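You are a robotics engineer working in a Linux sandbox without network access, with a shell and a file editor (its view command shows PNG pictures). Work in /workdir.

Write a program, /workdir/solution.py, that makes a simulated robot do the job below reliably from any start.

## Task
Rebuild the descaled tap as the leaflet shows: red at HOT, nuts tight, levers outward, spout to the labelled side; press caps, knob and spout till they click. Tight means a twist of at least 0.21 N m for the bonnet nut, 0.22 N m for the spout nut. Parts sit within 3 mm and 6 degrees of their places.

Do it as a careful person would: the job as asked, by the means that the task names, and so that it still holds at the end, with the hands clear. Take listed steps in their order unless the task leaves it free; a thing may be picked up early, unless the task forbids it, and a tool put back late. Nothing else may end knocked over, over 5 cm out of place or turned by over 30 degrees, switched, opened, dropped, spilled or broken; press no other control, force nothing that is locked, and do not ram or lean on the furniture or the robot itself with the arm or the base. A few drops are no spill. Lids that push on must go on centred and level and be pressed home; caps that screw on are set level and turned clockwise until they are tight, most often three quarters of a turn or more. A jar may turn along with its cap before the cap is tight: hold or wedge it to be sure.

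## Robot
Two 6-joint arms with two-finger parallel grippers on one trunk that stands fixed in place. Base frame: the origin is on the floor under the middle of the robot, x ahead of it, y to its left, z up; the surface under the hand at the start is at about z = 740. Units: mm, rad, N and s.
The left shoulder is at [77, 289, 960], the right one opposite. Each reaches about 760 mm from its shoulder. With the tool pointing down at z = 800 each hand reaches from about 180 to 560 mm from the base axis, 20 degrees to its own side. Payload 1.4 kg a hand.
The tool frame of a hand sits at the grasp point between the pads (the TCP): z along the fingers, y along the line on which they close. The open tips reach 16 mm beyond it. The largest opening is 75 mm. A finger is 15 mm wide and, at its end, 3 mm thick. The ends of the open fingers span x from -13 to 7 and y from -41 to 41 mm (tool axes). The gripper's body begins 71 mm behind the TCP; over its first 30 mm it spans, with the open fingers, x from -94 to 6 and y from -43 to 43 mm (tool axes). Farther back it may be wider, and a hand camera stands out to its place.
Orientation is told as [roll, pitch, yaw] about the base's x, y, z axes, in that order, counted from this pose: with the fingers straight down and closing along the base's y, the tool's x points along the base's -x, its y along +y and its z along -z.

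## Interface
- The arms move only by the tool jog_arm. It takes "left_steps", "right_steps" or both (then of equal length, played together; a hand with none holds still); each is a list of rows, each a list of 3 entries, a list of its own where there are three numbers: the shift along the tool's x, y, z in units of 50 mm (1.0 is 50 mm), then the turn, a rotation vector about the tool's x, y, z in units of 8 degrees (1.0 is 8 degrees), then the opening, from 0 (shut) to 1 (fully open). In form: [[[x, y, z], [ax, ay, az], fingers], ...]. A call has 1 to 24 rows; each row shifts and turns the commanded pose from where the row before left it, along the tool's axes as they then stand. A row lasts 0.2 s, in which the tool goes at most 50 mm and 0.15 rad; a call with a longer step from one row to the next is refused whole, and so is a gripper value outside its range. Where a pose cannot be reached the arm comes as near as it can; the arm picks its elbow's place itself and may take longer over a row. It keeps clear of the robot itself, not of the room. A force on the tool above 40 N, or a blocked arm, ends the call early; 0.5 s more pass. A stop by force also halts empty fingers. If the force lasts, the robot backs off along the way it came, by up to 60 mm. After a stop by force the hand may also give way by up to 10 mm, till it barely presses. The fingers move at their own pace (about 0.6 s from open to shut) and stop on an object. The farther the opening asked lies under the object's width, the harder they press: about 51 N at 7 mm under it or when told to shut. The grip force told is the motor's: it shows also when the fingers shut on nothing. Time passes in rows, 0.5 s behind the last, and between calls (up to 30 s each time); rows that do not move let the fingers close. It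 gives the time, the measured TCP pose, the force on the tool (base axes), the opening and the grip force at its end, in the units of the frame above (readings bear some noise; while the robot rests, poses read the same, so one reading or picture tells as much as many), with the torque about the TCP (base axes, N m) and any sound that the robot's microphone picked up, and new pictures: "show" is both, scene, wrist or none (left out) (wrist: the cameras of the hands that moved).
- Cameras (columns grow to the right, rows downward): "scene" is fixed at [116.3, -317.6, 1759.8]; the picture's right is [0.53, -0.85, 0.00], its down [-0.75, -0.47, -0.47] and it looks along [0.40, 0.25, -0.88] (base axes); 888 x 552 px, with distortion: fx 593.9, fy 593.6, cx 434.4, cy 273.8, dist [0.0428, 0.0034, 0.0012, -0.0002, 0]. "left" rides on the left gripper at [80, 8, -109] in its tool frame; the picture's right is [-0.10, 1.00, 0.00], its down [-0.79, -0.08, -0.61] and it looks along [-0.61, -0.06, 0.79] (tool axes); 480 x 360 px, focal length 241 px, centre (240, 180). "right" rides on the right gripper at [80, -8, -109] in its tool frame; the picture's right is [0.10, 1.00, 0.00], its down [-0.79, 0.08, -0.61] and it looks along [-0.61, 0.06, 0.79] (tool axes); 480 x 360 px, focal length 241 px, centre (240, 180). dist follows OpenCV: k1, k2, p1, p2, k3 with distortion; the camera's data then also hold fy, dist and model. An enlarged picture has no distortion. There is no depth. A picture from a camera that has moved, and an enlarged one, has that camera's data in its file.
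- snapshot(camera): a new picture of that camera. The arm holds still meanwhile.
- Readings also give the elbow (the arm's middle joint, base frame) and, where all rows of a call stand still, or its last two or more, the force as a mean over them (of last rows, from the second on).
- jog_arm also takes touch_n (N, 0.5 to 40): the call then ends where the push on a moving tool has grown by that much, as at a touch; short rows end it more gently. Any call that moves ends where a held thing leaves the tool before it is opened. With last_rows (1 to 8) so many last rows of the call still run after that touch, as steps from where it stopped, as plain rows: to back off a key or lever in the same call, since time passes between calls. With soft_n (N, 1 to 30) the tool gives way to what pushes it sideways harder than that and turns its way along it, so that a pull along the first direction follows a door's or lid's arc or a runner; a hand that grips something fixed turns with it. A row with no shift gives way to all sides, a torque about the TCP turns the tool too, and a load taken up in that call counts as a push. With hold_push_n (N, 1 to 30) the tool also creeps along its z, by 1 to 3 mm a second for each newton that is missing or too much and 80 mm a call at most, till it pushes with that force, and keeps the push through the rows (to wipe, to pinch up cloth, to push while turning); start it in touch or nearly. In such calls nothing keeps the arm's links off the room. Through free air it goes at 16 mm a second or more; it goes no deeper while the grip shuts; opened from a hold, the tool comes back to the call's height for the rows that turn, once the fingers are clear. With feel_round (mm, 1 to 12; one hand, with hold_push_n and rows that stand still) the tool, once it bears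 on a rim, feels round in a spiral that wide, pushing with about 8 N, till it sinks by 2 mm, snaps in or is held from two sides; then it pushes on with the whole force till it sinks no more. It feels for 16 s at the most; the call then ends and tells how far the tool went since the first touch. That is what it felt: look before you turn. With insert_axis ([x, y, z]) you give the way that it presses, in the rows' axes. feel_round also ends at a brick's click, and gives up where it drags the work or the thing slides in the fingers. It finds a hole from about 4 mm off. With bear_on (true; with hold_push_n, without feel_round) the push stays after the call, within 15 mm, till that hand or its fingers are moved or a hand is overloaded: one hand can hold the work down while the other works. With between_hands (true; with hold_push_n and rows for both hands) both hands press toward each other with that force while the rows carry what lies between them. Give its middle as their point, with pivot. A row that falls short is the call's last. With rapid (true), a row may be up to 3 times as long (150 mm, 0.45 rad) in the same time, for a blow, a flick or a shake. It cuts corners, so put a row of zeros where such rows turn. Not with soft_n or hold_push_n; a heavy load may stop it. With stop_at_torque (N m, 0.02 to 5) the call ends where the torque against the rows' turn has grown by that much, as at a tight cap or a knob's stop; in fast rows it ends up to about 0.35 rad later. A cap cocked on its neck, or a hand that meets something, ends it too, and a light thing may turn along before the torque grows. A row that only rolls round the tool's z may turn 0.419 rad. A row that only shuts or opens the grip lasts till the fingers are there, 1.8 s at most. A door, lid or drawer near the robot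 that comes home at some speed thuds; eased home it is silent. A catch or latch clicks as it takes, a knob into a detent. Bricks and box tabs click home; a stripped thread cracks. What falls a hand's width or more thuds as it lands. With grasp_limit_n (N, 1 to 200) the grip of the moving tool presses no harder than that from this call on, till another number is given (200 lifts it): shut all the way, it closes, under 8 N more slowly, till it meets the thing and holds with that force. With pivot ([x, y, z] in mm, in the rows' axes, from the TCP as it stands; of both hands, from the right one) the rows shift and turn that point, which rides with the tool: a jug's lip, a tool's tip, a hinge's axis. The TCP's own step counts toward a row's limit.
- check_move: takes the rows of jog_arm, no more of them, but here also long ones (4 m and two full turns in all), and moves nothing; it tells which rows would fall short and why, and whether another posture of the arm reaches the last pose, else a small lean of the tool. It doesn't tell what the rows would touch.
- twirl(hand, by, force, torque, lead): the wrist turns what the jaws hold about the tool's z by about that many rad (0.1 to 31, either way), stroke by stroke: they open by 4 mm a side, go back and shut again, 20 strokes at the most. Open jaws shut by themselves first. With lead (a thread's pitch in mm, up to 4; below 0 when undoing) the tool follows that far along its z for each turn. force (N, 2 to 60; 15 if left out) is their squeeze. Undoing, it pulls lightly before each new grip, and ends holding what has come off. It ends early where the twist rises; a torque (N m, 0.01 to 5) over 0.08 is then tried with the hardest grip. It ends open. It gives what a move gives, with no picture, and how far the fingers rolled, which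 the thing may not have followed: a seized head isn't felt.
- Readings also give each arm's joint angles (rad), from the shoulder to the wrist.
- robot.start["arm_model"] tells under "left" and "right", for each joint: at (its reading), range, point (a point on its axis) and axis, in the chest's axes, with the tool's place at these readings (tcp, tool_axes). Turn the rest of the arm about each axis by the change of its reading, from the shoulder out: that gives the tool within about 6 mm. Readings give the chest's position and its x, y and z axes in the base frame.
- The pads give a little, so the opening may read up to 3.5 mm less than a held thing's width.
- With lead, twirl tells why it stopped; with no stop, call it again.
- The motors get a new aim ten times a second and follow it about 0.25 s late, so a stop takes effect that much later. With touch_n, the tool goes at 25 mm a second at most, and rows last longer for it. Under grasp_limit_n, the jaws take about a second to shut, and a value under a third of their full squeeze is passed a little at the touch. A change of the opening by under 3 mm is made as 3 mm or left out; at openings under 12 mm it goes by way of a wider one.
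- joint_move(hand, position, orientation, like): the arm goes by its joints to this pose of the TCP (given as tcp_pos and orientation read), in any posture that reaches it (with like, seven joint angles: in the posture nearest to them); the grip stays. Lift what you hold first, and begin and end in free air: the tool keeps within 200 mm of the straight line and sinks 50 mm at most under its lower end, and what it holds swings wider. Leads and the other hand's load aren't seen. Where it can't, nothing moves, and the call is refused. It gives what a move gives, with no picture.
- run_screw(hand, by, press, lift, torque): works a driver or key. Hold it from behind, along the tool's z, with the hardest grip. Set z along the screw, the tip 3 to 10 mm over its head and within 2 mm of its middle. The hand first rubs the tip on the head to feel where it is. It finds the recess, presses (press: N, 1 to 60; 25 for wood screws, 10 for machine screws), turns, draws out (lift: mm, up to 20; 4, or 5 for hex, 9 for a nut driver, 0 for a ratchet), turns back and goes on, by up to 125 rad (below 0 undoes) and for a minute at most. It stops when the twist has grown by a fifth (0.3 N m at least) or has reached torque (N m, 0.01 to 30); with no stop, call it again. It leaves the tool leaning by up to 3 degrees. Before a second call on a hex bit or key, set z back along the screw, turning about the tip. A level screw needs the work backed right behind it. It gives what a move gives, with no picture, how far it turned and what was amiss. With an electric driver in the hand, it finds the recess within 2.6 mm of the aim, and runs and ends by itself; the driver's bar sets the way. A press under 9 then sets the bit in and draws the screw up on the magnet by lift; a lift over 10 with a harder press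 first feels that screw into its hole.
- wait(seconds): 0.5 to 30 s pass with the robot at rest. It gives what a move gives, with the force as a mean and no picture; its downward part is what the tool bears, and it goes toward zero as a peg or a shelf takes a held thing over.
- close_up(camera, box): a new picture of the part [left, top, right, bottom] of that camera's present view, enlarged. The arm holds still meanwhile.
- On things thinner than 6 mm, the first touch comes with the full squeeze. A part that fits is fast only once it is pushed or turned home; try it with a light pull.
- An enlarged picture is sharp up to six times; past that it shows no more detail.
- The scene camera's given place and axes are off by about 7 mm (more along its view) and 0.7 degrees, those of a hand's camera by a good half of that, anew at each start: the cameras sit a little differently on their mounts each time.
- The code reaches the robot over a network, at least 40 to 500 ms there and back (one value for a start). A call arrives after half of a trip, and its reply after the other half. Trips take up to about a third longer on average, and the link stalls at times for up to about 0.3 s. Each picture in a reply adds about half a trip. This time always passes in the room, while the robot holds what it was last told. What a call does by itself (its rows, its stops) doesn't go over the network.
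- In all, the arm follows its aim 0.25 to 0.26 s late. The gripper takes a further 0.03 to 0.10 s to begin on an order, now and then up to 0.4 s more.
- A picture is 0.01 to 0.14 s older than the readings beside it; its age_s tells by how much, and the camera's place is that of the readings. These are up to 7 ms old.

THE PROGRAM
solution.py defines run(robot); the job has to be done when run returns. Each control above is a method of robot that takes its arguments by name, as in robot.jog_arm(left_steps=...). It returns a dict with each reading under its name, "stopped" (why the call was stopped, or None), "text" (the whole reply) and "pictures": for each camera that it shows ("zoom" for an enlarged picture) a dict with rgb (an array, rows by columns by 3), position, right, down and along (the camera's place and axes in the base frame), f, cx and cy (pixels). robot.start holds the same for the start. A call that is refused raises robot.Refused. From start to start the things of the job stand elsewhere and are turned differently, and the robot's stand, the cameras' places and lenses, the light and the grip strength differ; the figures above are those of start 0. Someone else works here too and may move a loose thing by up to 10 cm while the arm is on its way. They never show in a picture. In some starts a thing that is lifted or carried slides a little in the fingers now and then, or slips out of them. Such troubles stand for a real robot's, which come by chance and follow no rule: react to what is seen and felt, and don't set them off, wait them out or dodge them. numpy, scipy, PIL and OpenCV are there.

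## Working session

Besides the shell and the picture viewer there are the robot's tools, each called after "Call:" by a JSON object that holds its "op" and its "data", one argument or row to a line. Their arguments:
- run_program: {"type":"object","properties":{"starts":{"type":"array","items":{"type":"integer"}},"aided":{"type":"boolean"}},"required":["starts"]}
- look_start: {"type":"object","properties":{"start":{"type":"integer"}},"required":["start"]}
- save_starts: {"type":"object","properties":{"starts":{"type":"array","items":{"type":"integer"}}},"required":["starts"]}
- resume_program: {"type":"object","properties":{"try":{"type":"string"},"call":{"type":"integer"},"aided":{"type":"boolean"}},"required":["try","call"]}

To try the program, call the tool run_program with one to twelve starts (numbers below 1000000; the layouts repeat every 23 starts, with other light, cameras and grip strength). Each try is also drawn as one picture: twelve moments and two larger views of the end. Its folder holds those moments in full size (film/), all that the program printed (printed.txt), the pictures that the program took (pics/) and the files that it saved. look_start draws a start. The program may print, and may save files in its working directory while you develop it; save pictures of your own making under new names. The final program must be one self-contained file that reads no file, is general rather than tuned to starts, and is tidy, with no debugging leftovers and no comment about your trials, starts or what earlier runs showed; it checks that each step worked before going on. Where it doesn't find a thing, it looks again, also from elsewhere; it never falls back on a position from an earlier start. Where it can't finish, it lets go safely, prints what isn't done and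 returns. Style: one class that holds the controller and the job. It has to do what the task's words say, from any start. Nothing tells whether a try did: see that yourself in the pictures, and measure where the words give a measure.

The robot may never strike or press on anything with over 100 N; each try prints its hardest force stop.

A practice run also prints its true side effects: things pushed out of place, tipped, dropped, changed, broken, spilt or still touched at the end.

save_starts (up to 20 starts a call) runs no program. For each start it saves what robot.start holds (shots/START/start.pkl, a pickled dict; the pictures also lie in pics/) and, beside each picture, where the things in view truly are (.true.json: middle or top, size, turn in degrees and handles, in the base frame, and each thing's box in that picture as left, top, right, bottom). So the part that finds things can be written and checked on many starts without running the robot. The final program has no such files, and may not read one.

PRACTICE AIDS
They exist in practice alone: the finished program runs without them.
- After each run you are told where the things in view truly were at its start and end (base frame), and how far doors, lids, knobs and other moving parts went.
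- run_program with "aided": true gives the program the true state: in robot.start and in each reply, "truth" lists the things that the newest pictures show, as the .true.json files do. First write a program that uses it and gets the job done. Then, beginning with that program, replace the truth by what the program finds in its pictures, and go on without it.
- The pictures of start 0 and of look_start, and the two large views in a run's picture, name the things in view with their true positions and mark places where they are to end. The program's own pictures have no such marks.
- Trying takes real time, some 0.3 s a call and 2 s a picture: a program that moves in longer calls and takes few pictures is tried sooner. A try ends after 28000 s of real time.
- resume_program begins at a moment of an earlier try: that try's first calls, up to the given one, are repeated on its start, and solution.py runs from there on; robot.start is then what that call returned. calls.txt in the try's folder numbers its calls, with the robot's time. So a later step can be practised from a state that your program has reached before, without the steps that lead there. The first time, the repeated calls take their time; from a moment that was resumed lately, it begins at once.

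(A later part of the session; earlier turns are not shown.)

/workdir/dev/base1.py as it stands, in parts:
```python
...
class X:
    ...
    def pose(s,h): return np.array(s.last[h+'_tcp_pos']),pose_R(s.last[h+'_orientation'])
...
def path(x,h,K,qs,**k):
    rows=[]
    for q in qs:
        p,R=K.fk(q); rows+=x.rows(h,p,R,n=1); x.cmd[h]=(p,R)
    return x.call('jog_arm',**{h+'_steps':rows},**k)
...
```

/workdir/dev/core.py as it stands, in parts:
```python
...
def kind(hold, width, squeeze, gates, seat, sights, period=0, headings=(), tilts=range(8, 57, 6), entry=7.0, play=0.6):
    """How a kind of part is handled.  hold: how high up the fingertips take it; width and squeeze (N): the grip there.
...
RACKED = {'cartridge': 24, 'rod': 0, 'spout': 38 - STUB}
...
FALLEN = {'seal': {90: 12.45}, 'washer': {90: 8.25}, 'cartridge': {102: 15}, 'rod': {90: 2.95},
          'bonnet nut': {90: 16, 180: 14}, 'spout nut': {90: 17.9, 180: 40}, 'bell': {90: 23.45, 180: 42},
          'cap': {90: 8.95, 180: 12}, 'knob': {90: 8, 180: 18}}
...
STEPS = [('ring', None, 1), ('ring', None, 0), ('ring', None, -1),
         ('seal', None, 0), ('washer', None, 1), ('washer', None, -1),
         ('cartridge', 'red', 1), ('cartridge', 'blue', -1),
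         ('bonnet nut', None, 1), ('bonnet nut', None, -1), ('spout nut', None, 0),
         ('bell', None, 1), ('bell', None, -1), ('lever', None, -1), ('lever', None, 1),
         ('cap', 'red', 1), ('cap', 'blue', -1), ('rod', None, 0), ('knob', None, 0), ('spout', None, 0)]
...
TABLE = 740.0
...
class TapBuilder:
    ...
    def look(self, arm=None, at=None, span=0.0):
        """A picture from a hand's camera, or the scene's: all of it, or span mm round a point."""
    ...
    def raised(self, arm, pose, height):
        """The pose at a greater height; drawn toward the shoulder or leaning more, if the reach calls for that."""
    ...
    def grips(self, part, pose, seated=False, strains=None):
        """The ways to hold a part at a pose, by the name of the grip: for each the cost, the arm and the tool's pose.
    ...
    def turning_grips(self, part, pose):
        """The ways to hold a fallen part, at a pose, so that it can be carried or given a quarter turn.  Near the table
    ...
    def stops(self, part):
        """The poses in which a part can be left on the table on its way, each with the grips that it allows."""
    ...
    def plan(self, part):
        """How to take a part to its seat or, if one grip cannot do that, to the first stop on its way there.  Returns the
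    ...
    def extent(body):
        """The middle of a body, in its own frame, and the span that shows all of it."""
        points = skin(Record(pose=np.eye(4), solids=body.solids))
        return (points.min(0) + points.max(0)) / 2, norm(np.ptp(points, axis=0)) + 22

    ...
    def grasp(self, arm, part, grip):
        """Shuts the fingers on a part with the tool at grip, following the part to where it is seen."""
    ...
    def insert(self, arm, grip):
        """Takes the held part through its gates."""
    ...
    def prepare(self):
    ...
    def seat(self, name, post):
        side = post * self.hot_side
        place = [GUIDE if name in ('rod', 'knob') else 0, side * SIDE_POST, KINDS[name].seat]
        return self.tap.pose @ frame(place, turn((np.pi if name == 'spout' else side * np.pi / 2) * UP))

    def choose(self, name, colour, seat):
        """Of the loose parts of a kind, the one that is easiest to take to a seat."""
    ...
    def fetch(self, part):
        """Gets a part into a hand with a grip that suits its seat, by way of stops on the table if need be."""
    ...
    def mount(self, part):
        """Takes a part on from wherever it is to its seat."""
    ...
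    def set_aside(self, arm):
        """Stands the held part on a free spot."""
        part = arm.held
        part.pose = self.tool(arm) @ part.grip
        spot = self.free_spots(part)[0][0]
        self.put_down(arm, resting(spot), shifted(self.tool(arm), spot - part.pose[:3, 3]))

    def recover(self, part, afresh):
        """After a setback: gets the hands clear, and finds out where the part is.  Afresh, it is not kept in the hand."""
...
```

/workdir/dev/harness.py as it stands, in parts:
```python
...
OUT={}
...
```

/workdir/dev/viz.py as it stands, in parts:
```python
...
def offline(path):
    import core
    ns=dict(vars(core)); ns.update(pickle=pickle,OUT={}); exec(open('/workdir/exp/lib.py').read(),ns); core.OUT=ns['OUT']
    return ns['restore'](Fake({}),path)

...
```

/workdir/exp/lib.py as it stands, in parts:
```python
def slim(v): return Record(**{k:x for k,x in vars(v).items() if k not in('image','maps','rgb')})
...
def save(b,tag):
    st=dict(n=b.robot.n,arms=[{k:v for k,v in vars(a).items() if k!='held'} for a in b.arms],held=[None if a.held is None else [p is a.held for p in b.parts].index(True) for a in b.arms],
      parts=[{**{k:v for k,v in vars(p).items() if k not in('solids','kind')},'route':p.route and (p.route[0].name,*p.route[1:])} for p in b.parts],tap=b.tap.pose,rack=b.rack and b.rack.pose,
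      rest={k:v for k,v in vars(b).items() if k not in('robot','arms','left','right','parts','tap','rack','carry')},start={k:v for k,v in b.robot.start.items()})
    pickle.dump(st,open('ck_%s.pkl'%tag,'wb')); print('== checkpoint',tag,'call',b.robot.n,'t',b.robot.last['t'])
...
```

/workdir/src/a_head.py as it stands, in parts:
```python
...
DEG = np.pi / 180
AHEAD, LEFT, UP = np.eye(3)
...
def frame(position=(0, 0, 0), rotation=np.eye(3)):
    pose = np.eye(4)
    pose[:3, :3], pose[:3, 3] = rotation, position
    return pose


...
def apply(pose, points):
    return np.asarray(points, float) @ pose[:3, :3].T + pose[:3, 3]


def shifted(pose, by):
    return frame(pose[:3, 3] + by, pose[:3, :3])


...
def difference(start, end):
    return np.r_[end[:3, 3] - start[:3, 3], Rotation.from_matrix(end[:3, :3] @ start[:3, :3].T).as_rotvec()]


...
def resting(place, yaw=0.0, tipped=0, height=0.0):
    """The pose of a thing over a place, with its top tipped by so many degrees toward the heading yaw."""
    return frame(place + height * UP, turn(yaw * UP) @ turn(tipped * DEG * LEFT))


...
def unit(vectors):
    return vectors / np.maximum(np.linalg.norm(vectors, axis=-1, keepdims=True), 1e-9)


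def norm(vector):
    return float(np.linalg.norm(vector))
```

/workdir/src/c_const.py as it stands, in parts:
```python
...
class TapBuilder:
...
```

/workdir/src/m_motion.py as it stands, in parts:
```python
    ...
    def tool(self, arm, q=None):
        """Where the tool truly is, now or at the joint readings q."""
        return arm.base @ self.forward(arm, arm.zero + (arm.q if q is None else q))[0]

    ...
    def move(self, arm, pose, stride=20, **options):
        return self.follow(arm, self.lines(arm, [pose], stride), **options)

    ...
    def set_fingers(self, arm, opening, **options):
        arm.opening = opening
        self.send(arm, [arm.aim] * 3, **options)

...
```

```bash
cd /workdir; cat src/b_solids.py src/q_screw.py src/q_swing.py
```

```text
# --------------------------------------------------------------------------------------------------------------- solids
# A solid tells which of its edges may show from an eye point (as points and tangents), and which points lie inside it.

def segment(start, end, spacing=2.0):
    start, end = np.array(start, float), np.array(end, float)
    count = int(np.clip(norm(end - start) / spacing, 2, 30))
    points = start + (np.arange(count)[:, None] + 0.5) / count * (end - start)
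    return np.hstack([points, np.tile(unit(end - start), (count, 1))])


def circle(radius, z):
    count = int(np.clip(3 * radius, 20, 56))
    angles = (np.arange(count) + 0.5) * 2 * np.pi / count
    c, s = np.cos(angles), np.sin(angles)
    return np.column_stack([radius * c, radius * s, np.full(count, z), -s, c, np.zeros(count)])


def thinned(points):
    return points[np.unique(np.round(points / 4), axis=0, return_index=True)[1]]


def lathe(profile, pose=np.eye(4), sides=0, rims=None, bends=()):
    """A body of revolution.  The (r, z) profile runs up the outside; with sides, its widest part is a prism.  Of its
    corners, the rims always show as edges and the bends only as outline."""
    profile = np.array(profile, float)
    widest, low, high = profile[:, 0].max(), profile[:, 1].min(), profile[:, 1].max()
    section = np.zeros((int(10 * (high - low)) + 5, int(10 * widest) + 5), np.uint8)
    cv2.fillPoly(section, [np.round(10 * (profile - [0, low]) + [0, 2]).astype(np.int32)], 1)
    section = cv2.erode(section, np.ones((3, 3), np.uint8)) > 0
    angles = (np.arange(sides + 1) + 0.5) * 2 * np.pi / max(sides, 1)
    corners = np.column_stack([np.cos(angles), np.sin(angles)]) * widest / np.cos(np.pi / max(sides, 3))
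    fixed = [np.zeros((0, 6))]
    for r, z in profile if rims is None else profile[rims]:
        if sides and r == widest:
            fixed += [segment([*a, z], [*b, z]) for a, b in zip(corners, corners[1:])]
        elif r > 0:
            fixed.append(circle(r, z))
    walls = [(a, b) for a, b in zip(profile, profile[1:]) if b[1] - a[1] > 2]

    def edges(eye):
        found = list(fixed)
        for i in bends:
            ring = circle(*profile[i])
            ray = eye - ring[:, :3]
            outward = (ray[:, :2] * ring[:, :2]).sum(1) / profile[i, 0]
            below, above = (dz * outward - dr * ray[:, 2] for dr, dz in np.diff(profile[i - 1:i + 2], axis=0))
            found.append(ring[below * above < 0])
        for (r0, z0), (r1, z1) in walls:
            if sides and r0 == r1 == widest:
                found += [segment([*a, z0], [*a, z1]) for a in corners[1:]]
                continue
            cosine = (r0 + (r1 - r0) / (z1 - z0) * (eye[2] - z0)) / max(np.hypot(*eye[:2]), 1e-6)
            for sign in (1, -1) if abs(cosine) < 0.95 else ():
                angle = np.arctan2(eye[1], eye[0]) + sign * np.arccos(cosine)
                way = np.array([np.cos(angle), np.sin(angle)])
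                found.append(segment([*(r0 * way), z0], [*(r1 * way), z1], 1.5))
        return np.vstack(found)

    def inside(p):
        r = np.hypot(p[..., 0], p[..., 1])
        if sides:
            flat = r * np.cos(wrap(np.arctan2(p[..., 1], p[..., 0]), 2 * np.pi / sides))
            r = np.maximum(flat, np.minimum(r, widest - 1))
        return section[np.clip(10 * (p[..., 2] - low) + 2.5, 0, len(section) - 1).astype(int),
                       np.minimum(10 * r + 0.5, section.shape[1] - 1).astype(int)]

    reach = 1.16 * widest
    levels = np.vstack([np.linspace(a, b, int(norm(b - a) / 6) + 2) for a, b in zip(profile, profile[1:])])
    skin = np.vstack([circle(r * (reach / widest if sides else 1), z)[::2, :3] for r, z in levels])
    return Record(pose=pose, edges=edges, inside=inside, skin=thinned(skin), low=np.array([-reach, -reach, low]),
                  high=np.array([reach, reach, high]))


def rod(start, end, radius):
    """A cylinder of which only the flanks show."""
    way = np.array(end, float) - start
    rotation = Rotation.align_vectors([way], [UP])[0].as_matrix()
    return lathe([(0, 0), (radius, 0), (radius, norm(way)), (0, norm(way))], frame(start, rotation), rims=[])


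def block(low, high, lines=()):
    """A box that hides what is behind it, and shows the given lines."""
    low, high = np.array(low, float), np.array(high, float)
    fixed = np.vstack([np.zeros((0, 6))] + [segment(a, b, 4) for a, b in lines])
    x, y = np.meshgrid(*(np.linspace(a, b, int((b - a) / 9) + 2) for a, b in zip(low[:2], high[:2])))
    skin = np.column_stack([x.ravel(), y.ravel(), np.full(x.size, high[2])])
    return Record(pose=np.eye(4), edges=lambda eye: fixed, skin=skin, low=low, high=high,
                  inside=lambda p: ((p > low + 0.1) & (p < high - 0.1)).all(-1))


def board(x, y, z, rounding):
    """A board with rounded edges that lies on the table."""
    half, middle = np.array([x, y, z / 2]) - rounding, np.array([0, 0, z / 2])
    solids = []
    for along, first, second in np.eye(3), np.eye(3)[[1, 2, 0]], np.eye(3)[[2, 0, 1]]:
        solids.append(block(middle - half - rounding * along, middle + half + rounding * along))
        for corner in first + second, first - second, second - first, -first - second:
            solids.append(rod(middle + half * (corner - along), middle + half * (corner + along), rounding))
    return solids


def squashed(solid, ratio):
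    """A rubber ring that is pinched to a ratio of its width along y."""
    scale = np.array([1, ratio, 1])
    return Record(pose=solid.pose, edges=lambda eye: solid.edges(eye / scale) * np.tile(scale, 2), skin=solid.skin * scale,
                  inside=lambda p: solid.inside(p / scale), low=solid.low * scale, high=solid.high * scale)


def skin(body):
    return np.vstack([apply(body.pose @ solid.pose, solid.skin) for solid in body.solids])


def finger_thickness(z):
    return np.interp(z, [-62, -15, 14], [27, 8, 2.3])


def fingers(width):
    """The gripper at an opening, in the tool's frame."""
    def inside(p):
        x, y, z = p[..., 0], np.abs(p[..., 1]) - width / 2, p[..., 2]
        return (x < 8) & (x > 0.925 * (z - 14) - 7.5) & (z < 15.5) & (y > 0.2) & (y < finger_thickness(z) + 1.5)

    half = max(46, width / 2 + 32)
    return [Record(pose=np.eye(4), inside=inside, low=np.array([-80, low, -64]), high=np.array([8, low + 30, 16]))
            for low in (width / 2, -width / 2 - 30)] + [block([-94, -half, -100], [14, half, -64])]


def gripper_gap(points, narrow, wide):
    """How near points in the tool's frame come to the hand, while its opening goes from narrow to wide."""
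    def outside(*excess):
        excess = np.array(excess)
        return (np.linalg.norm(np.maximum(excess, 0), axis=0) + np.minimum(excess.max(0), 0)).min(initial=200)

    x, y, z = points[:, 0], np.abs(points[:, 1]), points[:, 2]
    return min(outside(np.maximum(x - 7, 0.73 * (0.925 * (z - 16) - 6 - x)), np.maximum(z - 16, -71 - z),
                       np.maximum(narrow / 2 - y, y - wide / 2 - finger_thickness(z))),
               outside(np.maximum(x - 8, -94 - x), y - max(48, wide / 2 + 30), np.maximum(z + 64, -105 - z)),
               outside(np.hypot(x + 44, y) - 52, np.maximum(z + 100, -280 - z)),
               outside(np.maximum(x - 80, -x), y - 20, np.abs(z + 122) - 18),
               outside(np.linalg.norm(points - CAMERA_BODY, axis=1) - CAMERA_RADIUS))


def fingertips(width):
    """The outline of the fingertips as the hand's camera sees it, in the tool's frame."""
    edges = []
    for side in (1, -1):
        for start, end, spacing in (((6, 0, 14.2), (-5, 0, 14.2), 1), ((-7, 0, 13.1), (-26.4, 0, -7.8), 2),
                                    ((7, 2.5, 13.2), (7, 7.8, -13.8), 2), ((7, 0.3, 14.2), (7, 2, 14.2), 0.2)):
            edges.append(segment(*((np.array(p) + [0, width / 2, 0]) * [1, side, 1] for p in (start, end)), spacing))
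    return np.vstack(edges)


def hidden(points, eye, bodies):
    """Which points the bodies hide from the eye."""
    result = np.zeros(len(points), bool)
    for body in bodies:
        for solid in body.solids:
            local = inverse(body.pose @ solid.pose)
            start = apply(local, points)
            ray = apply(local, eye) - start
            ray[np.abs(ray) < 1e-9] = 1e-9
            a, b = (solid.low - start) / ray, (solid.high - start) / ray
            near, far = np.maximum(np.minimum(a, b).max(1), 0), np.minimum(np.maximum(a, b).min(1), 1)
            hit = np.flatnonzero((near < far) & ~result)
            if len(hit):
                steps = near[hit, None] + (far - near)[hit, None] * np.linspace(0.02, 0.98, 32)
                result[hit] = solid.inside(start[hit, None] + ray[hit, None] * steps[..., None]).any(1)
    return result


# ------------------------------------------------------------------------------------------------------------- pictures

def project(view, points):
    local = (points - view.pose[:3, 3]) @ view.pose[:3, :3]
    return local[..., :2] / np.maximum(local[..., 2:], 1) * view.f + view.centre


def in_picture(view, pixels, margin=3):
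    return ((pixels > margin) & (pixels < np.array(view.image.shape[1::-1]) - 1 - margin)).all(-1)


def pixels_per_mm(view, point):
    return view.f / max((point - view.pose[:3, 3]) @ view.pose[:3, 2], 1)


def normals(view, edges):
    along = project(view, edges[:, :3] + 0.1 * edges[:, 3:]) - project(view, edges[:, :3])
    return unit(along[:, ::-1] * [1, -1])


def move_edges(pose, edges):
    return np.hstack([apply(pose, edges[:, :3]), edges[:, 3:] @ pose[:3, :3].T])


def outline(view, bodies, others=(), margin=3):
    """The edges of the bodies that show in a view, when the other bodies stand there too."""
    eye, edges = view.pose[:3, 3], []
    for body in bodies:
        for solid in body.solids:
            pose = body.pose @ solid.pose
            edges.append(move_edges(pose, solid.edges(apply(inverse(pose), eye))))
    edges = np.vstack(edges)
    edges = edges[in_picture(view, project(view, edges[:, :3]), margin)]
    return edges[~hidden(edges[:, :3], eye, [*bodies, *others])]


def edge_maps(view, blur):
    """How much each pixel looks like an edge, for eight directions of its normal."""
    blur = max(1.0, round(2 * blur) / 2)
    if blur not in view.maps:
        gx, gy = (cv2.Sobel(view.image, cv2.CV_32F, *way) / 8 for way in ((1, 0), (0, 1)))
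        across = [np.linalg.norm(gx * np.cos(a) + gy * np.sin(a), axis=2) for a in np.arange(8, dtype='f') * np.pi / 8]
        maps = [np.maximum(across[i] - 1.5 * across[(i + 4) % 8] - view.noise, 0) for i in range(8)]
        view.maps[blur] = np.stack([cv2.GaussianBlur(m / (m + 3), (0, 0), blur) for m in maps]) * np.hypot(1, blur / 1.5)
        view.maps[blur][:, [0, -1]] = view.maps[blur][:, :, [0, -1]] = 0
    return view.maps[blur]


def rate(view, edges, motions, blur):
    """How well the edges match the picture after each of the motions."""
    maps = edge_maps(view, blur)
    normal = normals(view, edges)
    direction = np.round(np.arctan2(normal[:, 1], normal[:, 0]) / np.pi * 8).astype(int) % 8
    moved = edges[:, :3] @ motions[:, :3, :3].transpose(0, 2, 1) + motions[:, None, :3, 3]
    pixels = np.clip(project(view, moved) + 0.5, 0, [maps.shape[2] - 1, maps.shape[1] - 1]).astype(int)
    return maps[direction, pixels[..., 1], pixels[..., 0]].mean(1)


def colour_at(view, points):
    """The logarithm of the colour that most of these points have in a view."""
    pixels = project(view, points)
    pixels = np.round(pixels[in_picture(view, pixels)]).astype(int)
    return np.log(np.median(view.rgb[pixels[:, 1], pixels[:, 0]], axis=0) + 3) if len(pixels) else np.zeros(3)


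def warmth(view, points):
    red, _, blue = colour_at(view, points)
    return red - blue


def tint(view, body, others):
    """The colour of a body against that of what it rests on."""
    points, eye = skin(body), view.pose[:3, 3]
    low, high = points.min(0), points.max(0)
    around = circle((high - low)[:2].max() * 0.58 + 7, low[2])[:, :3] + (low + high) / 2 * [1, 1, 0]
    return colour_at(view, points[~hidden(points, eye, [body, *others])]) - colour_at(view, around)


def nearest_edges(view, pixels, normal, reach):
    """Looks along each normal for a strong edge close by.  Returns the offsets and strengths."""
    offsets = np.arange(-reach - 1, reach + 1.01, 0.5)
    profile = 0
    for aside in (-1.5, 0, 1.5):
        at = (pixels[:, None] + normal[:, None] * offsets[:, None] + aside * normal[:, None, ::-1] * [1, -1]).astype('f')
        profile = profile + cv2.remap(view.image, at[..., 0], at[..., 1], cv2.INTER_CUBIC, borderMode=cv2.BORDER_REPLICATE)
    slope = np.linalg.norm(profile[:, 2:] - profile[:, :-2], axis=2) / 3
    before, middle, after, offsets = slope[:, :-2], slope[:, 1:-1], slope[:, 2:], offsets[2:-2]
    merit = (middle >= before) & (middle > after) & (middle > 0.6 + 1.7 * view.noise)
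    merit = merit * np.sqrt(middle) * np.exp(-0.5 * (offsets / (0.6 * reach)) ** 2)
    best = np.arange(len(pixels)), merit.argmax(1)
    a, b, c = before[best], middle[best], after[best]
    return offsets[best[1]] + 0.25 * (a - c) / np.minimum(a - 2 * b + c, -1e-6), b * (merit[best] > 0)


def align(sights, pivot, spread, reaches, start=np.eye(4)):
    """Finds the rigid motion that lays edges onto their pictures.  sights are (view, edges); spread is how far each of
    the six numbers of the motion may be expected to go.  Returns the motion, its information and the matched share."""
    prior, moved, share = np.diag(1 / np.square(spread)), start, 0.0
    information = prior
    sights = [(view, edges) for view, edges in sights if len(edges)]
    for reach in reaches if sights else ():
        matches = []
        for view, edges in sights:
            now = move_edges(moved, edges)
            pixels, normal = project(view, now[:, :3]), normals(view, now)
            offset, strength = nearest_edges(view, pixels, normal, reach * view.grain)
            matches.append((view, edges[:, :3], normal, pixels + normal * offset[:, None], strength / (strength + 3)))
        for _ in range(4):
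            step = difference(frame(pivot), moved @ frame(pivot))
            information, pull, hits = prior.copy(), -prior @ step, []
            for view, points, normal, seen, trust in matches:
                points = apply(moved, points)
                pixels, depth = project(view, points), (points - view.pose[:3, 3]) @ view.pose[:3, 2]
                error = ((seen - pixels) * normal).sum(1) / view.grain
                slope = np.column_stack([normal * view.f, -((pixels - view.centre) * normal).sum(1)])
                slope = slope @ view.pose[:3, :3].T / (depth[:, None] * view.grain)
                jacobian = np.hstack([slope, np.cross(points - apply(moved, pivot), slope)])
                weight = trust / (1 + (3.5 * error / reach) ** 2) / (0.5 * reach) ** 2
                information += jacobian.T @ (jacobian * weight[:, None])
                pull += jacobian.T @ (weight * error)
                hits.append((np.abs(error) < 0.8) & (trust > 0))
            moved = motion(np.linalg.solve(information, pull), apply(moved, pivot)) @ moved
            share = float(np.concatenate(hits).mean())
    return moved, information, share


def search(views, body, grid, turns, blur, others=()):
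    """Tries a body at each of the turns and shifts.  Returns the mean score of the best pose, and that pose.  Poses are
    ranked by what their edges score beyond chance, so that hiding edges neither helps nor hurts."""
    best = -np.inf, -1.0, body.pose
    for vector in turns:
        trial = Record(pose=frame(body.pose[:3, 3], turn(vector) @ body.pose[:3, :3]), solids=body.solids)
        sights = [(view, outline(view, [trial], others, -60)[::2]) for view in views]
        count = sum(len(edges) for _, edges in sights)
        total = sum(rate(view, edges, grid, blur) * len(edges) for view, edges in sights if len(edges))
        if count and total.max() - 0.25 * count > best[0]:
            best = total.max() - 0.25 * count, total.max() / count, grid[total.argmax()] @ trial.pose
    return best[1:]


def refine(views, body, pivot, spread, others=()):
    """Fits a body's pose to the views.  Returns the share of its edges that then show where they should."""
    for reaches in (4, 3), (2.5, 2, 1.5):
        sights = [(view, outline(view, [body], others)) for view in views]
        moved, _, share = align(sights, apply(body.pose, pivot), spread, reaches)
        body.pose = moved @ body.pose
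    return share


def level_grid(reach, step):
    return shifts(both_ways(AHEAD, reach, step), both_ways(LEFT, reach, step))


    # -------------------------------------------------------------------------------------------------------- screwing

    def arc(self, arm, pose, axis, start, end):
        """Joint readings that take the tool clockwise round an axis, between two angles from a pose."""
        path = [arm.q]
        for angle in np.linspace(start, end, int(abs(end - start) / (4 * DEG)) + 2):
            path.append(self.solve(arm, spin(-angle, axis) @ pose, path[-1]))
            if path[-1] is None:
                raise Setback('a pose is out of reach')
        return path[1:]

    def twist(self, arm, pose, axis, start, end, force=2, **options):
        """Turns what is held between two angles, bearing lightly on it.  Returns whether the torque stopped it."""
        path = self.arc(arm, pose, axis, start, end)
        aims = [self.led(arm, q, q - before) - force * self.jacobian(arm, axis, q)[2] / STIFFNESS
                for before, q in zip(path, path[1:])]
        stopped = self.send(arm, aims + aims[-1:], **options)
        print('    twist %.0f %.0f' % (start / DEG, end / DEG), arm.torque[2], arm.width, stopped or '')  # DEV
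        if stopped and 'torque' not in stopped:
            self.expect(stopped)
        return bool(stopped)

    def screw(self, arm, grip):
        """Turns the held nut, stroke by stroke, till it is tight.  Strokes start at the heading of the planned grip."""
        part = arm.held
        axis, idle, heights = (self.tool(arm) @ part.grip)[:3, 3], [], [self.height(part)]
        angle = min(wrap(bearing(grip[:3, 1]) - bearing(self.tool(arm)[:3, 1])), STROKE - 5 * DEG)
        pose = spin(angle, axis) @ self.tool(arm)
        for stroke in range(1, 61):
            stopped = self.twist(arm, pose, axis, angle, STROKE, stop_at_torque=0.25)
            if stopped:
                angle = wrap(bearing(pose[:3, 1]) - bearing(self.tool(arm)[:3, 1]))
            else:
                angle = STROKE
                idle.append(arm.torque[2])
            friction = np.median(idle[:5]) if idle else 0.15
            while arm.torque[2] - friction < TIGHT and angle < STROKE:
                self.twist(arm, pose, axis, angle, angle + 3 * DEG)
                angle += 3 * DEG
            tight = arm.torque[2] - friction >= TIGHT and self.is_gripping(arm, part)
            self.ease(arm)
            self.set_fingers(arm, part.kind.opening + 2)
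            part.state, arm.held = 'loose', None
            if tight:
                return self.lift(arm)
            self.expect(self.follow(arm, self.arc(arm, shifted(pose, -2 * UP), axis, angle, 0)[::2] + self.arc(arm, shifted(pose, -2 * UP), axis, 0, 0)[:1]))
            if stroke % 4 == 1 and self.sight_placed(arm, part, 0):
                heights.append(self.height(part))
                pose, axis = shifted(pose, (heights[-1] - heights[-2]) * UP), axis + (heights[-1] - heights[-2]) * UP
                if len(heights) > 5 and heights[-1] > max(heights[-4] - 0.5, 1.0):
                    raise Setback('it does not take the thread')
            self.set_fingers(arm, 0, grasp_limit_n=part.kind.squeeze)
            angle = 0
        raise Setback('it does not get tight')

    # --------------------------------------------------------------------------------------------------- straightening

    @staticmethod
    def offset(part):
        """The level shift that takes a part's handle to its place."""
        point = HANDLES[part.name][0]
        return (apply(part.seat, point) - apply(part.pose, point)) * [1, 1, 0]

    def pinch(self, part):
        """How to nudge a part's handle toward its place by shutting the fingers: the arm, the tool's pose, the opening."""
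        point, width, _ = HANDLES[part.name]
        now, step = apply(part.pose, point), self.offset(part)
        across = step if part.name == 'knob' else part.pose[:3, 1]
        step = unit(across) * np.clip(step @ unit(across), -18, 18)
        jaws = Record(width=width, opening=width + 2 * norm(step) + (8 if part.name == 'knob' else 14))
        obstacles = self.obstacles(part)
        obstacles = obstacles[np.linalg.norm(obstacles[:, :2] - now[:2], axis=1) > 10]
        options = []
        for arm in self.arms:
            if (now[1] - self.tap.pose[1, 3]) * arm.side > -60:
                for aside in -105, -90, -75, 75, 90, 105:
                    yaw = bearing(across) + aside * DEG
                    swing = wrap(yaw - bearing(now - arm.points[0]))
                    for tilt in np.arange(8, 57, 8) * DEG if abs(swing) < 2 else ():
                        pose = frame(now + step, leaning(tilt, yaw)) @ frame(-FINGERTIP)
                        cost = self.strain(arm, [pose, shifted(pose, 40 * UP)], obstacles, jaws)
                        options.append((cost + swing ** 2 + (abs(aside) != 90) + (tilt / (30 * DEG) - 1) ** 2, arm, pose))
        cost, arm, pose = min(options, key=lambda option: option[0], default=(np.inf, None, None))
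        if cost == np.inf:
            raise Setback('no grip reaches it')
        return arm, pose, jaws.opening

    def nudge(self, part):
        """Shuts the fingers lightly round a part's handle, centred on where it is to go, and holds the hand there."""
        arm, pose, opening = self.pinch(part)
        arm.opening = opening
        try:
            self.approach(arm, part, pose, 40 * UP)
            q, before = arm.q, self.tool(arm)
            self.set_fingers(arm, 0, grasp_limit_n=15)
            for _ in range(6):
                print('    nudged', arm.width, apply(inverse(before) @ self.tool(arm), FINGERTIP) - FINGERTIP, arm.force)  # DEV
                if abs(apply(inverse(before) @ self.tool(arm), FINGERTIP)[1]) < 0.6:
                    break
                self.expect(self.send(arm, [arm.aim + share * (q - arm.q) for share in (0.5, 1, 1)]))
        finally:
            self.ease(arm)
            self.set_fingers(arm, opening)
            self.move(arm, self.raised(arm, shifted(self.tool(arm), 40 * UP), 0), 7)

    def straighten(self):
        """Sees to it that the levers point outward and the knob stands over its guide, as far as they are on.
        Returns the names of those that do not."""
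        askew = []
        for part in self.parts:
            if part.state != 'fitted' or part.name not in HANDLES:
                continue
            for attempt in range(ATTEMPTS + 1):
                try:
                    for arm in self.arms:
                        self.stand_by(arm)
                    seen = self.sight_placed(self.right, part, 0)
                    print('    straight?', part.name, seen, self.offset(part))  # DEV
                    if seen and norm(self.offset(part)) < HANDLES[part.name][2] * (1 + attempt / 20):
                        break
                    if seen and attempt < ATTEMPTS:
                        self.nudge(part)
                except Setback as setback:
                    print(f'{part.name}: {setback}')
            else:
                askew.append(part.name)
        return askew
```

```bash
cd /workdir; dev/mk.sh exp/lib.py exp/full.py; cat dev/mk.sh; cat exp/lib.py | head -80; cat exp/full.py; cat dev/go.sh; cat > dev/pl1.py <<'E'
from viz import *
import core, cProfile, pstats
b=offline('runs/050_start6/ck_13.pkl'); b.robot.n=0
p=[p for p in b.parts if p.name=='lever' and p.state=='loose'][0]; p.seat=b.seat('lever',1)
pr=cProfile.Profile(); pr.enable(); t0=time.time()
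print(p.pose[:3,3],b.plan(p), time.time()-t0)
pr.disable(); pstats.Stats(pr).sort_stats('cumtime').print_stats(25)
E
timeout 300 python3 -u dev/pl1.py
```

```text
#!/bin/bash
# usage: mk.sh experiment.py   (no argument: final program)
cd /workdir
cat src/*.py > dev/core.py
if [ -n "$1" ]; then cat dev/core.py dev/harness.py "$@" > solution.py; else cat dev/core.py > solution.py; fi
python3 -m py_compile solution.py
def slim(v): return Record(**{k:x for k,x in vars(v).items() if k not in('image','maps','rgb')})
_look=TapBuilder.look
def _counted(self,*a):
    v=_look(self,*a); v.pic=OUT['pics']=OUT.get('pics',-1)+1; v.n=self.robot.n; return v
TapBuilder.look=_counted
NOTES=[]
def _note(self,tag,views,bodies,others,share):
    for v in views:
        k=len(NOTES); e=outline(v,bodies,others)
        NOTES.append(dict(k=k,tag=tag,n=self.robot.n,name=getattr(bodies[-1],'name','tap'),share=share,view=slim(v),edges=e[:,:3].astype('f'),poses=[(getattr(x,'name','tap'),x.pose.copy()) for x in bodies],
            arms=[(self.tool(a),a.width) for a in self.arms]))
TapBuilder.note=_note; OUT['notes']=NOTES
def save(b,tag):
    st=dict(n=b.robot.n,arms=[{k:v for k,v in vars(a).items() if k!='held'} for a in b.arms],held=[None if a.held is None else [p is a.held for p in b.parts].index(True) for a in b.arms],
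      parts=[{**{k:v for k,v in vars(p).items() if k not in('solids','kind')},'route':p.route and (p.route[0].name,*p.route[1:])} for p in b.parts],tap=b.tap.pose,rack=b.rack and b.rack.pose,
      rest={k:v for k,v in vars(b).items() if k not in('robot','arms','left','right','parts','tap','rack','carry')},start={k:v for k,v in b.robot.start.items()})
    pickle.dump(st,open('ck_%s.pkl'%tag,'wb')); print('== checkpoint',tag,'call',b.robot.n,'t',b.robot.last['t'])
def restore(spy,path):
    st=pickle.load(open(path,'rb')); now=spy.start; spy.n=st.get('n',0); spy.start=st['start']; b=TapBuilder(spy); vars(b).update(st['rest']); b.tap=Record(name='tap',pose=st['tap'],solids=tap_solids()); b.rack=Record(name='rack',pose=st['rack'],solids=rack_solids())
    b.parts=[Record(**{'on_post':p['state']=='fitted','jammed':False,'route':None,'tried':[],'sag':0.0,**p},solids=SHAPES[p['name']],kind=KINDS[p['name']]) for p in st['parts']]
    for p in b.parts:
        if p.route: p.route=(getattr(b,p.route[0]),*p.route[1:])
        if p.seat is not None:
            p.seat=p.seat.copy(); p.seat[2,3]=TABLE+p.kind.seat
            if p.state=='fitted' and p.name not in ('lever','rod','knob','spout'): p.pose=p.seat
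    for a,d,h in zip(b.arms,st['arms'],st['held']): vars(a).update(d); a.held=None if h is None else b.parts[h]
    if 'left_tcp_pos' in now:
        for a in b.arms: b.read(a,now)
    return b
def snap(b,a,p,t,span=70):
    at=apply(p.seat,b.extent(p)[0]) if p.name not in SOFT else p.seat[:3,3]*[1,1,0]+[0,0,TABLE+76]
    for e in (a,b.other(a)): OUT.setdefault('v',[]).append((p.name+' '+t,slim(b.look(e,at,span))))
def main(spy):
    TapBuilder(spy).run()
#!/bin/bash
# go.sh RUN TAG FIRST LAST
cd /workdir
cat > exp/m.py <<X
def main(spy):
    b=restore(spy,'/workdir/runs/$1/ck_$2.pkl')
    for i in range($3,$4):
        fit_simple(b,STEPS[i]); save(b,str(i))
X
dev/mk.sh exp/lib.py exp/e4.py exp/m.py && grep "== checkpoint $2 " runs/$1/printed.txt
[ 704.59 -401.37  740.52] (None, None) 9.212499856948853
         6531497 function calls (6531494 primitive calls) in 9.213 seconds

   Ordered by: cumulative time
   List reduced from 192 to 25 due to restriction <25>

   ncalls  tottime  percall  cumtime  percall filename:lineno(function)
        1    0.008    0.008    9.212    9.212 /workdir/dev/core.py:1134(plan)
       70    0.090    0.001    9.167    0.131 /workdir/dev/core.py:1035(grips)
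     1062    0.020    0.000    8.398    0.008 /workdir/dev/core.py:1088(strain)
        1    0.015    0.015    7.327    7.327 /workdir/dev/core.py:1119(stops)
     2621    0.189    0.000    5.568    0.002 /workdir/dev/core.py:640(solve)
     3080    0.366    0.000    2.801    0.001 /workdir/dev/core.py:964(gap)
    17864    0.926    0.000    2.731    0.000 /workdir/dev/core.py:628(forward)
     3080    0.002    0.000    2.685    0.001 /workdir/dev/core.py:1097(<genexpr>)
    17864    0.484    0.000    1.960    0.000 /workdir/dev/core.py:71(difference)
     3080    0.478    0.000    1.547    0.001 /workdir/dev/core.py:242(gripper_gap)
   145053    1.212    0.000    1.212    0.000 {method 'reduce' of 'numpy.ufunc' objects}
   138972    0.083    0.000    0.935    0.000 /workdir/dev/core.py:30(turn)
   138972    0.791    0.000    0.791    0.000 {Rodrigues}
    34015    0.016    0.000    0.783    0.000 {method 'max' of 'numpy.ndarray' objects}
    15400    0.267    0.000    0.688    0.000 /workdir/dev/core.py:244(outside)
    15012    0.102    0.000    0.488    0.000 /workdir/dev/core.py:1029(grip_pose)
    15012    0.045    0.000    0.245    0.000 /workdir/dev/core.py:75(leaning)
```

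```bash
cd /workdir; sed -i '1a import faulthandler; faulthandler.dump_traceback_later(280, exit=True)' dev/pl.py; timeout 300 python3 -u dev/pl.py 2>&1 | tail -60
```

```text
[ 704.59 -401.37  740.52] (None, None)
20 None 66.57097797310603
32 None 41.52051327403689
44 [-0.14  1.14  1.04  0.18  1.6   0.07] 18.269013922101955
50 [-0.14  1.07  1.25 -0.07  1.6   0.07] 8.367584519427055
54 [-0.14  1.04  1.35 -0.22  1.61  0.07] -2.4405354718552417
seal 90 [('r', 326, 0), ('r', 14, 'seat')] 17.8
seal 90 [('l', 326, 0), ('r', 14, 'seat')] 20.6
washer 90 [('l', 98, 90), ('r', 326, 0), ('r', 20, 'seat')] 37.6
washer 90 [('l', 98, 90), ('r', 326, 0), ('r', 20, 'seat')] 38.7
cartridge 102 ['drag'] 8.1
cartridge 102 ['drag'] 7.5
rod 90 [('l', 56, 'seat')] 1.4
rod 90 ['drag'] 7.0
bonnet nut 90 [('l', 326, 0), ('r', 26, 'seat')] 21.8
bonnet nut 90 [('l', 98, 90), ('r', 326, 0), ('r', 26, 'seat')] 42.0
bonnet nut 180 [('l', 146, 90), ('r', 326, 0), ('r', 26, 'seat')] 37.1
Timeout (0:04:40)!
Thread 0x00007f27fa719780 (most recent call first):
  File "/workdir/dev/core.py", line 1091 in strain
  File "/workdir/dev/core.py", line 1059 in grips
  File "/workdir/dev/core.py", line 1130 in stops
  File "/workdir/dev/core.py", line 1143 in plan
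  File "/workdir/dev/pl.py", line 16 in <module>
```

```bash
cd /workdir; cat > /tmp/e.py <<'E'
import sys; sys.path.insert(0,'/workdir/dev'); from ed import *
sub('src/a_head.py',"Rotation.from_matrix(end[:3, :3] @ start[:3, :3].T).as_rotvec()]","cv2.Rodrigues(end[:3, :3] @ start[:3, :3].T)[0][:, 0]]")
E
python3 /tmp/e.py; dev/mk.sh exp/lib.py exp/full.py; cat dev/viz.py | head -70; cat > dev/pl1.py <<'E'
from viz import *
import core
b=offline('runs/050_start6/ck_cal.pkl'); rng=np.random.default_rng(0)
for name in 'cartridge','rod':
  p=[p for p in b.parts if p.name==name][0]; old=p.pose
  for post in ((1,-1) if name=='cartridge' else (0,)):
    p.seat=b.seat(name,post); print(name,post,{k:round(v[0],1) for k,v in b.grips(p,p.seat,True).items()})
  for yaw in range(0,360,45):
    p.pose=resting(np.array([480,130,TABLE]),yaw*DEG,*list(FALLEN[name].items())[0]); 
    print(yaw,{k:round(v[0],1) for k,v in b.turning_grips(p,p.pose).items()})
  t0=time.time(); st=b.stops(p); print(time.time()-t0,len(st)); best={}
  for pose,g in st:
    for k,v in g.items(): best[k]=min(best.get(k,99),round(v[0],1))
  print(best)
  p.pose=old
E
timeout 300 python3 -u dev/pl1.py
```

```text
import sys; sys.path.insert(0,'/workdir/dev')
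from core import *
from common import mosaic, plots, load_pic
import pickle, time, glob, json
np.set_printoptions(precision=2,suppress=True,linewidth=200)
class Fake:
    def __init__(s,start): s.start=start
def bright(rgb): 
    g=np.median(rgb); return np.clip(255*(rgb/255.)**(np.log(.5)/np.log(max(g,20)/255)),0,255).astype(np.uint8)
def over(view,edges=(),k=1,cols=((0,255,0),(255,0,255),(255,255,0)),text='',crop=None,flip=False):
    im=cv2.resize(bright(view.rgb),None,fx=k,fy=k,interpolation=cv2.INTER_CUBIC)
    for e,c in zip(edges,cols*9):
        for u in project(view,e[:,:3]):
            x,y=((u+.5)*k-.5).round().astype(int)
            if 0<x<im.shape[1] and 0<y<im.shape[0]: im[y-1:y+1,x-1:x+1]=c
    if crop is not None:
        u=((project(view,crop[0])+.5)*k).astype(int); h=crop[1]; im=np.pad(im,((h,h),(h,h),(0,0))); u=np.clip(u,0,[im.shape[1]-2*h,im.shape[0]-2*h]); im=im[u[1]:u[1]+2*h,u[0]:u[0]+2*h].copy()
    if flip: im=im[::-1,::-1].copy()
    cv2.putText(im,text,(4,14),0,.5,(255,255,255),1,cv2.LINE_AA); return im
def offline(path):
    import core
    ns=dict(vars(core)); ns.update(pickle=pickle,OUT={}); exec(open('/workdir/exp/lib.py').read(),ns); core.OUT=ns['OUT']
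    return ns['restore'](Fake({}),path)

def pic_files(run):
    return sorted((f for f in glob.glob(run+'/pics/*.png') if not f.split('/')[-1].startswith('000_')),key=lambda f:int(f.split('/')[-1].split('_')[0]))
def attach(run,v,files={}):
    if not hasattr(v,'rgb'):
        if run not in files: files[run]=pic_files(run)
        v.rgb=load_pic(files[run][v.pic])['rgb']
    return v
def full(run,v):
    attach(run,v); w=TapBuilder.make_view(dict(rgb=v.rgb,f=v.f,cx=v.centre[0]+.5,cy=v.centre[1]+.5),v.pose); w.grain=v.grain; return w
cartridge 1 {('left', 26, 0): np.float64(0.7), ('left', 32, 0): np.float64(0.3), ('left', 38, 0): np.float64(0.6), ('left', 44, 0): np.float64(0.9), ('left', 50, 0): np.float64(1.4), ('left', 56, 0): np.float64(1.9), ('left', 62, 0): np.float64(2.5), ('left', 68, 0): np.float64(3.1), ('right', 20, 0): np.float64(0.5), ('right', 26, 0): np.float64(0.1), ('right', 32, 0): np.float64(0.3), ('right', 38, 0): np.float64(0.6), ('right', 44, 0): np.float64(0.9), ('right', 50, 0): np.float64(1.4), ('right', 56, 0): np.float64(1.9), ('right', 62, 0): np.float64(2.5), ('right', 68, 0): np.float64(3.1)}
cartridge -1 {('left', 50, 0): np.float64(1.4), ('left', 56, 0): np.float64(1.9), ('left', 62, 0): np.float64(2.5), ('left', 68, 0): np.float64(3.1), ('right', 8, 0): np.float64(0.3), ('right', 14, 0): np.float64(0.0), ('right', 20, 0): np.float64(0.0), ('right', 26, 0): np.float64(0.1), ('right', 32, 0): np.float64(0.3), ('right', 38, 0): np.float64(0.6), ('right', 44, 0): np.float64(0.9), ('right', 50, 0): np.float64(1.4), ('right', 56, 0): np.float64(1.9), ('right', 62, 0): np.float64(2.5), ('right', 68, 0): np.float64(3.1)}
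0 {}
45 {}
90 {}
135 {}
180 {('left', 314, 0): np.float64(1.2), ('right', 314, 0): np.float64(1.5)}
225 {}
270 {}
315 {}
4.552205801010132 88
{('left', 110, 0): 0.0, ('left', 128, 0): 0.0, ('left', 158, 0): 0.0, ('right', 92, 0): 0.0, ('right', 110, 0): 0.0, ('right', 128, 0): 0.0, ('right', 158, 0): 0.0, ('left', 92, 0): np.float64(0.8), ('left', 248, 0): np.float64(0.6), ('left', 266, 0): 0.0, ('left', 284, 0): 0.0, ('left', 314, 0): 0.0, ('right', 68, 0): np.float64(0.9), ('right', 248, 0): 0.0, ('right', 266, 0): 0.0, ('right', 284, 0): 0.0, ('right', 314, 0): 0.0, ('right', 224, 0): np.float64(0.7), ('left', 224, 0): 1.6}
rod 0 {('left', 44, 0): np.float64(1.6), ('left', 50, 0): np.float64(1.4), ('left', 56, 0): np.float64(1.9), ('right', 20, 0): np.float64(1.8), ('right', 26, 0): np.float64(0.1), ('right', 32, 0): np.float64(0.3), ('right', 38, 0): np.float64(0.6), ('right', 44, 0): np.float64(0.9), ('right', 50, 0): np.float64(1.4), ('right', 56, 0): np.float64(1.9)}
0 {}
45 {}
90 {('left', 56, 0): np.float64(8.3), ('left', 80, 0): np.float64(4.0), ('left', 296, 0): np.float64(5.5), ('left', 326, 0): np.float64(3.3)}
135 {('left', 278, 0): np.float64(1.7), ('left', 296, 0): np.float64(0.1), ('left', 326, 0): 0.1}
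180 {('left', 296, 0): 0.1, ('left', 326, 0): 0.1, ('right', 296, 0): np.float64(0.6), ('right', 326, 0): 0.4}
225 {}
270 {}
315 {}
4.343062400817871 85
{('left', 98, 0): np.float64(0.0), ('left', 116, 0): 0.0, ('left', 146, 0): 0.0, ('right', 98, 0): 0.0, ('right', 116, 0): 0.0, ('right', 146, 0): 0.0, ('left', 80, 0): np.float64(0.8), ('left', 236, 0): np.float64(1.2), ('left', 260, 0): np.float64(0.3), ('left', 278, 0): 0.0, ('left', 296, 0): 0.0, ('left', 326, 0): 0.0, ('right', 80, 0): 0.1, ('right', 56, 0): np.float64(0.8), ('right', 236, 0): 0.6, ('right', 260, 0): 0.0, ('right', 278, 0): 0.0, ('right', 296, 0): 0.0, ('right', 326, 0): 0.0}
```

```bash
cd /workdir; cat dev/harness.py; cat exp/e4.py; cat dev/sum.py; cat dev/tr.sh; ls runs/050_start1; python3 - <<'E'
import json,glob
f=sorted(glob.glob('shots/*/pics/*scene.true.json')+glob.glob('shots/*/*scene.true.json'))[0]; print(f)
d=json.load(open(f)); print(str(d)[:1500])
E
```

```text
import pickle, time, traceback, os
np.set_printoptions(precision=2,suppress=True,linewidth=200)
class Spy:
    def __init__(s,robot): s.r=robot; s.start=robot.start; s.Refused=robot.Refused; s.log=[]; s.n=0; s.tag=None; s.last=robot.start
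    def __getattr__(s,name):
        def f(**k):
            r=getattr(s.r,name)(**k); s.n+=1
            if 'left_tcp_pos' in r: s.last=r
            ex=[l for l in r.get('text','').split('\n') if l and not l.startswith(('left_','right_','chest','t:')) and 'joints allow' not in l and l!='taken' and 'stops so far' not in l and 'stopped in row' not in l and 'of its own' not in l and 'pics/' not in l and 'picture' not in l.lower()]
            if ex or r.get('stopped'): print('   [%d]'%s.n,name,r.get('stopped') or '',ex)
            s.log.append(dict(n=s.n,name=name,args=k,tag=s.tag,reply={a:b for a,b in r.items() if a!='pictures'}))
            return r
        return f
OUT={}
def run(robot):
    import sys,re as _re
    spy=Spy(robot); t0=time.time(); so=sys.stdout; sys.stdout=open('trace.txt','w',buffering=1)
    try: main(spy)
    except Exception: traceback.print_exc(file=sys.stdout)
    finally:
        sys.stdout.close(); sys.stdout=so; last=None; out=[]
        for l in open('trace.txt'):
            if l[0] not in ' #=' or l.startswith('  File'):
                l=l.strip()[:90]
                if l!=last: out.append(l)
                last=l
        print(' | '.join(out)[-600:])
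        pickle.dump(dict(start={k:v for k,v in robot.start.items()},log=spy.log,out=OUT),open('log.pkl','wb')); print('calls',spy.n,'sim t',spy.last['t'],'real',round(time.time()-t0),'cpu',round(time.process_time()))
def fit_simple(b,step): b.fit(*step); print('askew',b.straighten())
import sys,re
for run in sys.argv[1:]:
    print('---',run); out=[]; prev=0
    for l in open(run+'/trace.txt'):
        if l.startswith('##'): w=l.split(); out.append('[%s %s%s'%(w[1][:4],[x for x in w if x in('left','right')][0][0],'+' if 'relay' in l else '')+']')
        elif l.startswith('== checkpoint') and l.split()[2][0] not in 'hf': w=l.split(); out.append('%s@%s/%ds'%(w[2],w[4],float(w[6])-prev)); prev=float(w[6])
        elif l.startswith('== checkpoint f'): out.append(l.split()[2])
        elif l[0] not in ' =#' and not l.startswith('Not done'): out.append('\n  !! '+l.strip()[:110]+' ')
    print(' '.join(out))
#!/bin/bash
# tr.sh RUN FROMTAG TOTAG
awk -v a="checkpoint $2 " -v b="checkpoint $3 " 'index($0,a){f=1} f{print} f&&index($0,b){exit}' runs/$1/trace.txt | sed 's/  */ /g' | cut -c1-${4:-130}
calls.txt
ck_0.pkl
ck_1.pkl
ck_2.pkl
ck_3.pkl
ck_4.pkl
ck_5.pkl
ck_6.pkl
ck_7.pkl
ck_8.pkl
ck_9.pkl
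ck_cal.pkl
ck_f108.pkl
ck_f1256.pkl
ck_f1562.pkl
ck_f1867.pkl
ck_f2173.pkl
ck_f2477.pkl
ck_f2782.pkl
ck_f585.pkl
ck_f950.pkl
ck_h154.pkl
ck_h193.pkl
ck_h230.pkl
ck_h271.pkl
ck_h432.pkl
ck_h468.pkl
ck_h522.pkl
ck_h577.pkl
ck_h746.pkl
ck_h935.pkl
film
film.png
log.pkl
pics
printed.txt
solution.py
trace.txt
shots/0/pics/000_scene.true.json
{'time_s': 0.0, 'things': [{'name': 'trim ring', 'centre': [369.0, -192.0, 744.0], 'size': [49.0, 49.0, 8.0], 'yaw': -80.0, 'tilt': 0, 'foot_top_z': [740.0, 748.0], 'box': [437, 388, 465, 417]}, {'name': 'trim ring', 'centre': [371.0, -320.0, 744.0], 'size': [49.0, 49.0, 8.0], 'yaw': -101.0, 'tilt': 0, 'foot_top_z': [740.0, 748.0], 'box': [501, 426, 531, 457]}, {'name': 'trim ring', 'centre': [384.0, -412.0, 744.0], 'size': [49.0, 49.0, 8.0], 'yaw': -81.0, 'tilt': 0, 'foot_top_z': [740.0, 748.0], 'box': [554, 449, 584, 481]}, {'name': 'seat washer', 'centre': [444.0, 128.0, 745.0], 'size': [17.0, 17.0, 10.0], 'yaw': -129.0, 'tilt': 0, 'foot_top_z': [740.0, 750.0], 'box': [324, 279, 334, 288]}, {'name': 'red cartridge', 'centre': [585.0, 220.0, 791.0], 'size': [23.0, 23.0, 54.0], 'yaw': -90.0, 'tilt': 0, 'foot_top_z': [764.0, 818.0], 'box': [326, 188, 337, 207]}, {'name': 'valve bell', 'centre': [466.0, -293.0, 761.0], 'size': [47.0, 47.0, 42.0], 'yaw': -101.0, 'tilt': 0, 'foot_top_z': [740.0, 782.0], 'box': [515, 369, 544, 400]}, {'name': 'tap lever', 'centre': [586.0, -317.0, 746.0], 'size': [78.0, 25.0, 13.0], 'yaw': -84.0, 'tilt': 0, 'foot_top_z': [740.0, 753.0], 'box': [549, 325, 591, 349]}, {'name': 'seat washer', 'centre': [404.0, 152.0, 745.0], 'size': [17.0, 17.0, 10.0], 'yaw': -96.0, 'tilt': 0, 'foot_top_z': [740.0, 750.0], 'box': [302, 288, 311, 299]}, {'name': 'blue cartridge', 'centre': [585.0, 275.0, 791.0], 'size': [23.0, 23.0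, 54.0], 'yaw': -90.0, 'tilt': 0, 'f
```

```bash
cd /workdir; cat > exp/drop.py <<'E'
def truth_near(b,point,tag):
    v=b.look(None,point,260); tr=b.robot.log[-1]['reply'].get('truth') or []
    tr=tr['things'] if isinstance(tr,dict) else tr
    odd=[(t['name'],t['centre'],t['yaw'],t['tilt']) for t in tr if t.get('tilt',0)>10 or norm(np.array(t['centre'][:2])-point[:2])<45]
    print('   TRUTH',tag,odd); OUT.setdefault('drops',[]).append((b.robot.n,tag,point,tr,slim(v)))
def main(spy):
    b=TapBuilder(spy); b.prepare()
    rng=np.random.default_rng(int(abs(b.tap.pose[0,3])*1000)%100000)
    order=[*rng.permutation([0,3,4,6,8,10,11,13,15,18,7,17]),*rng.permutation([1,5,9,12,14,16])]
    for i in order:
        if spy.last['t']>4200: break
        name,colour,post=STEPS[i]; part=None; b.clicked=False
        print('=== drop test',name,'call',spy.n,'t',spy.last['t'])
        try:
            part=b.choose(name,colour,b.seat(name,post)); b.fetch(part); arm=part.route[0]
            h=rng.uniform(0,90); way=unit((part.seat[:3,3]-b.tool(arm)[:3,3])*[1,1,0])*rng.uniform(0,.5)+UP
            goal=b.raised(arm,shifted(b.tool(arm),(h+(30 if name in RACKED else 0))*way),0); b.move(arm,goal)
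            save(b,'d%d'%spy.n)
            arm.opening=max(arm.width,part.kind.width)+3.2; b.move(arm,b.raised(arm,shifted(goal,25*way),0),8)
            print('   dropped from',b.tool(arm)[:3,3]-TABLE*UP); arm.opening=0; b.set_fingers(arm,0)
            truth_near(b,b.tool(arm)[:3,3]*[1,1,0]+TABLE*UP,name+' dropped'); save(b,'f%d'%spy.n)
        except Setback as s:
            print(name,'before drop:',s)
            if not part: continue
        for attempt in range(1,4):
            try:
                b.recover(part,False)
                if part.state=='lost': print(name,'NOT FOUND'); break
                truth_near(b,part.pose[:3,3],name+' found %s'%(apply(part.pose,b.extent(part)[0]).round(),))
                part.seat=b.seat(name,post)
                if name in RACKED: b.mount(part); part.state='fitted'; part.pose=part.seat
                else:
                    b.fetch(part); b.set_aside(part.route[0]); truth_near(b,part.pose[:3,3],name+' aside')
                    a=b.left if part.pose[1,3]>60 else b.right
                    b.grasp(a,part,min((g for g in b.grips(part,part.pose).values()),key=lambda g:g[0]+99*(g[1] is not a))[2]) if False else None
                print(name,'OK'); break
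            except Setback as s:
                print(f'{name}: {s}'); save(b,'f%d'%spy.n)
        if part.state in('lost','held'):
            for a in b.arms:
                if a.held: b.set_fingers(a,60); a.held=None
            part.state='gone'; part.pose=frame([2000,0,0])
E
sed -i '/a=b.left if part.pose/d; /if False else None/d' exp/drop.py; dev/mk.sh exp/lib.py exp/drop.py
```

```text
(no output)
```

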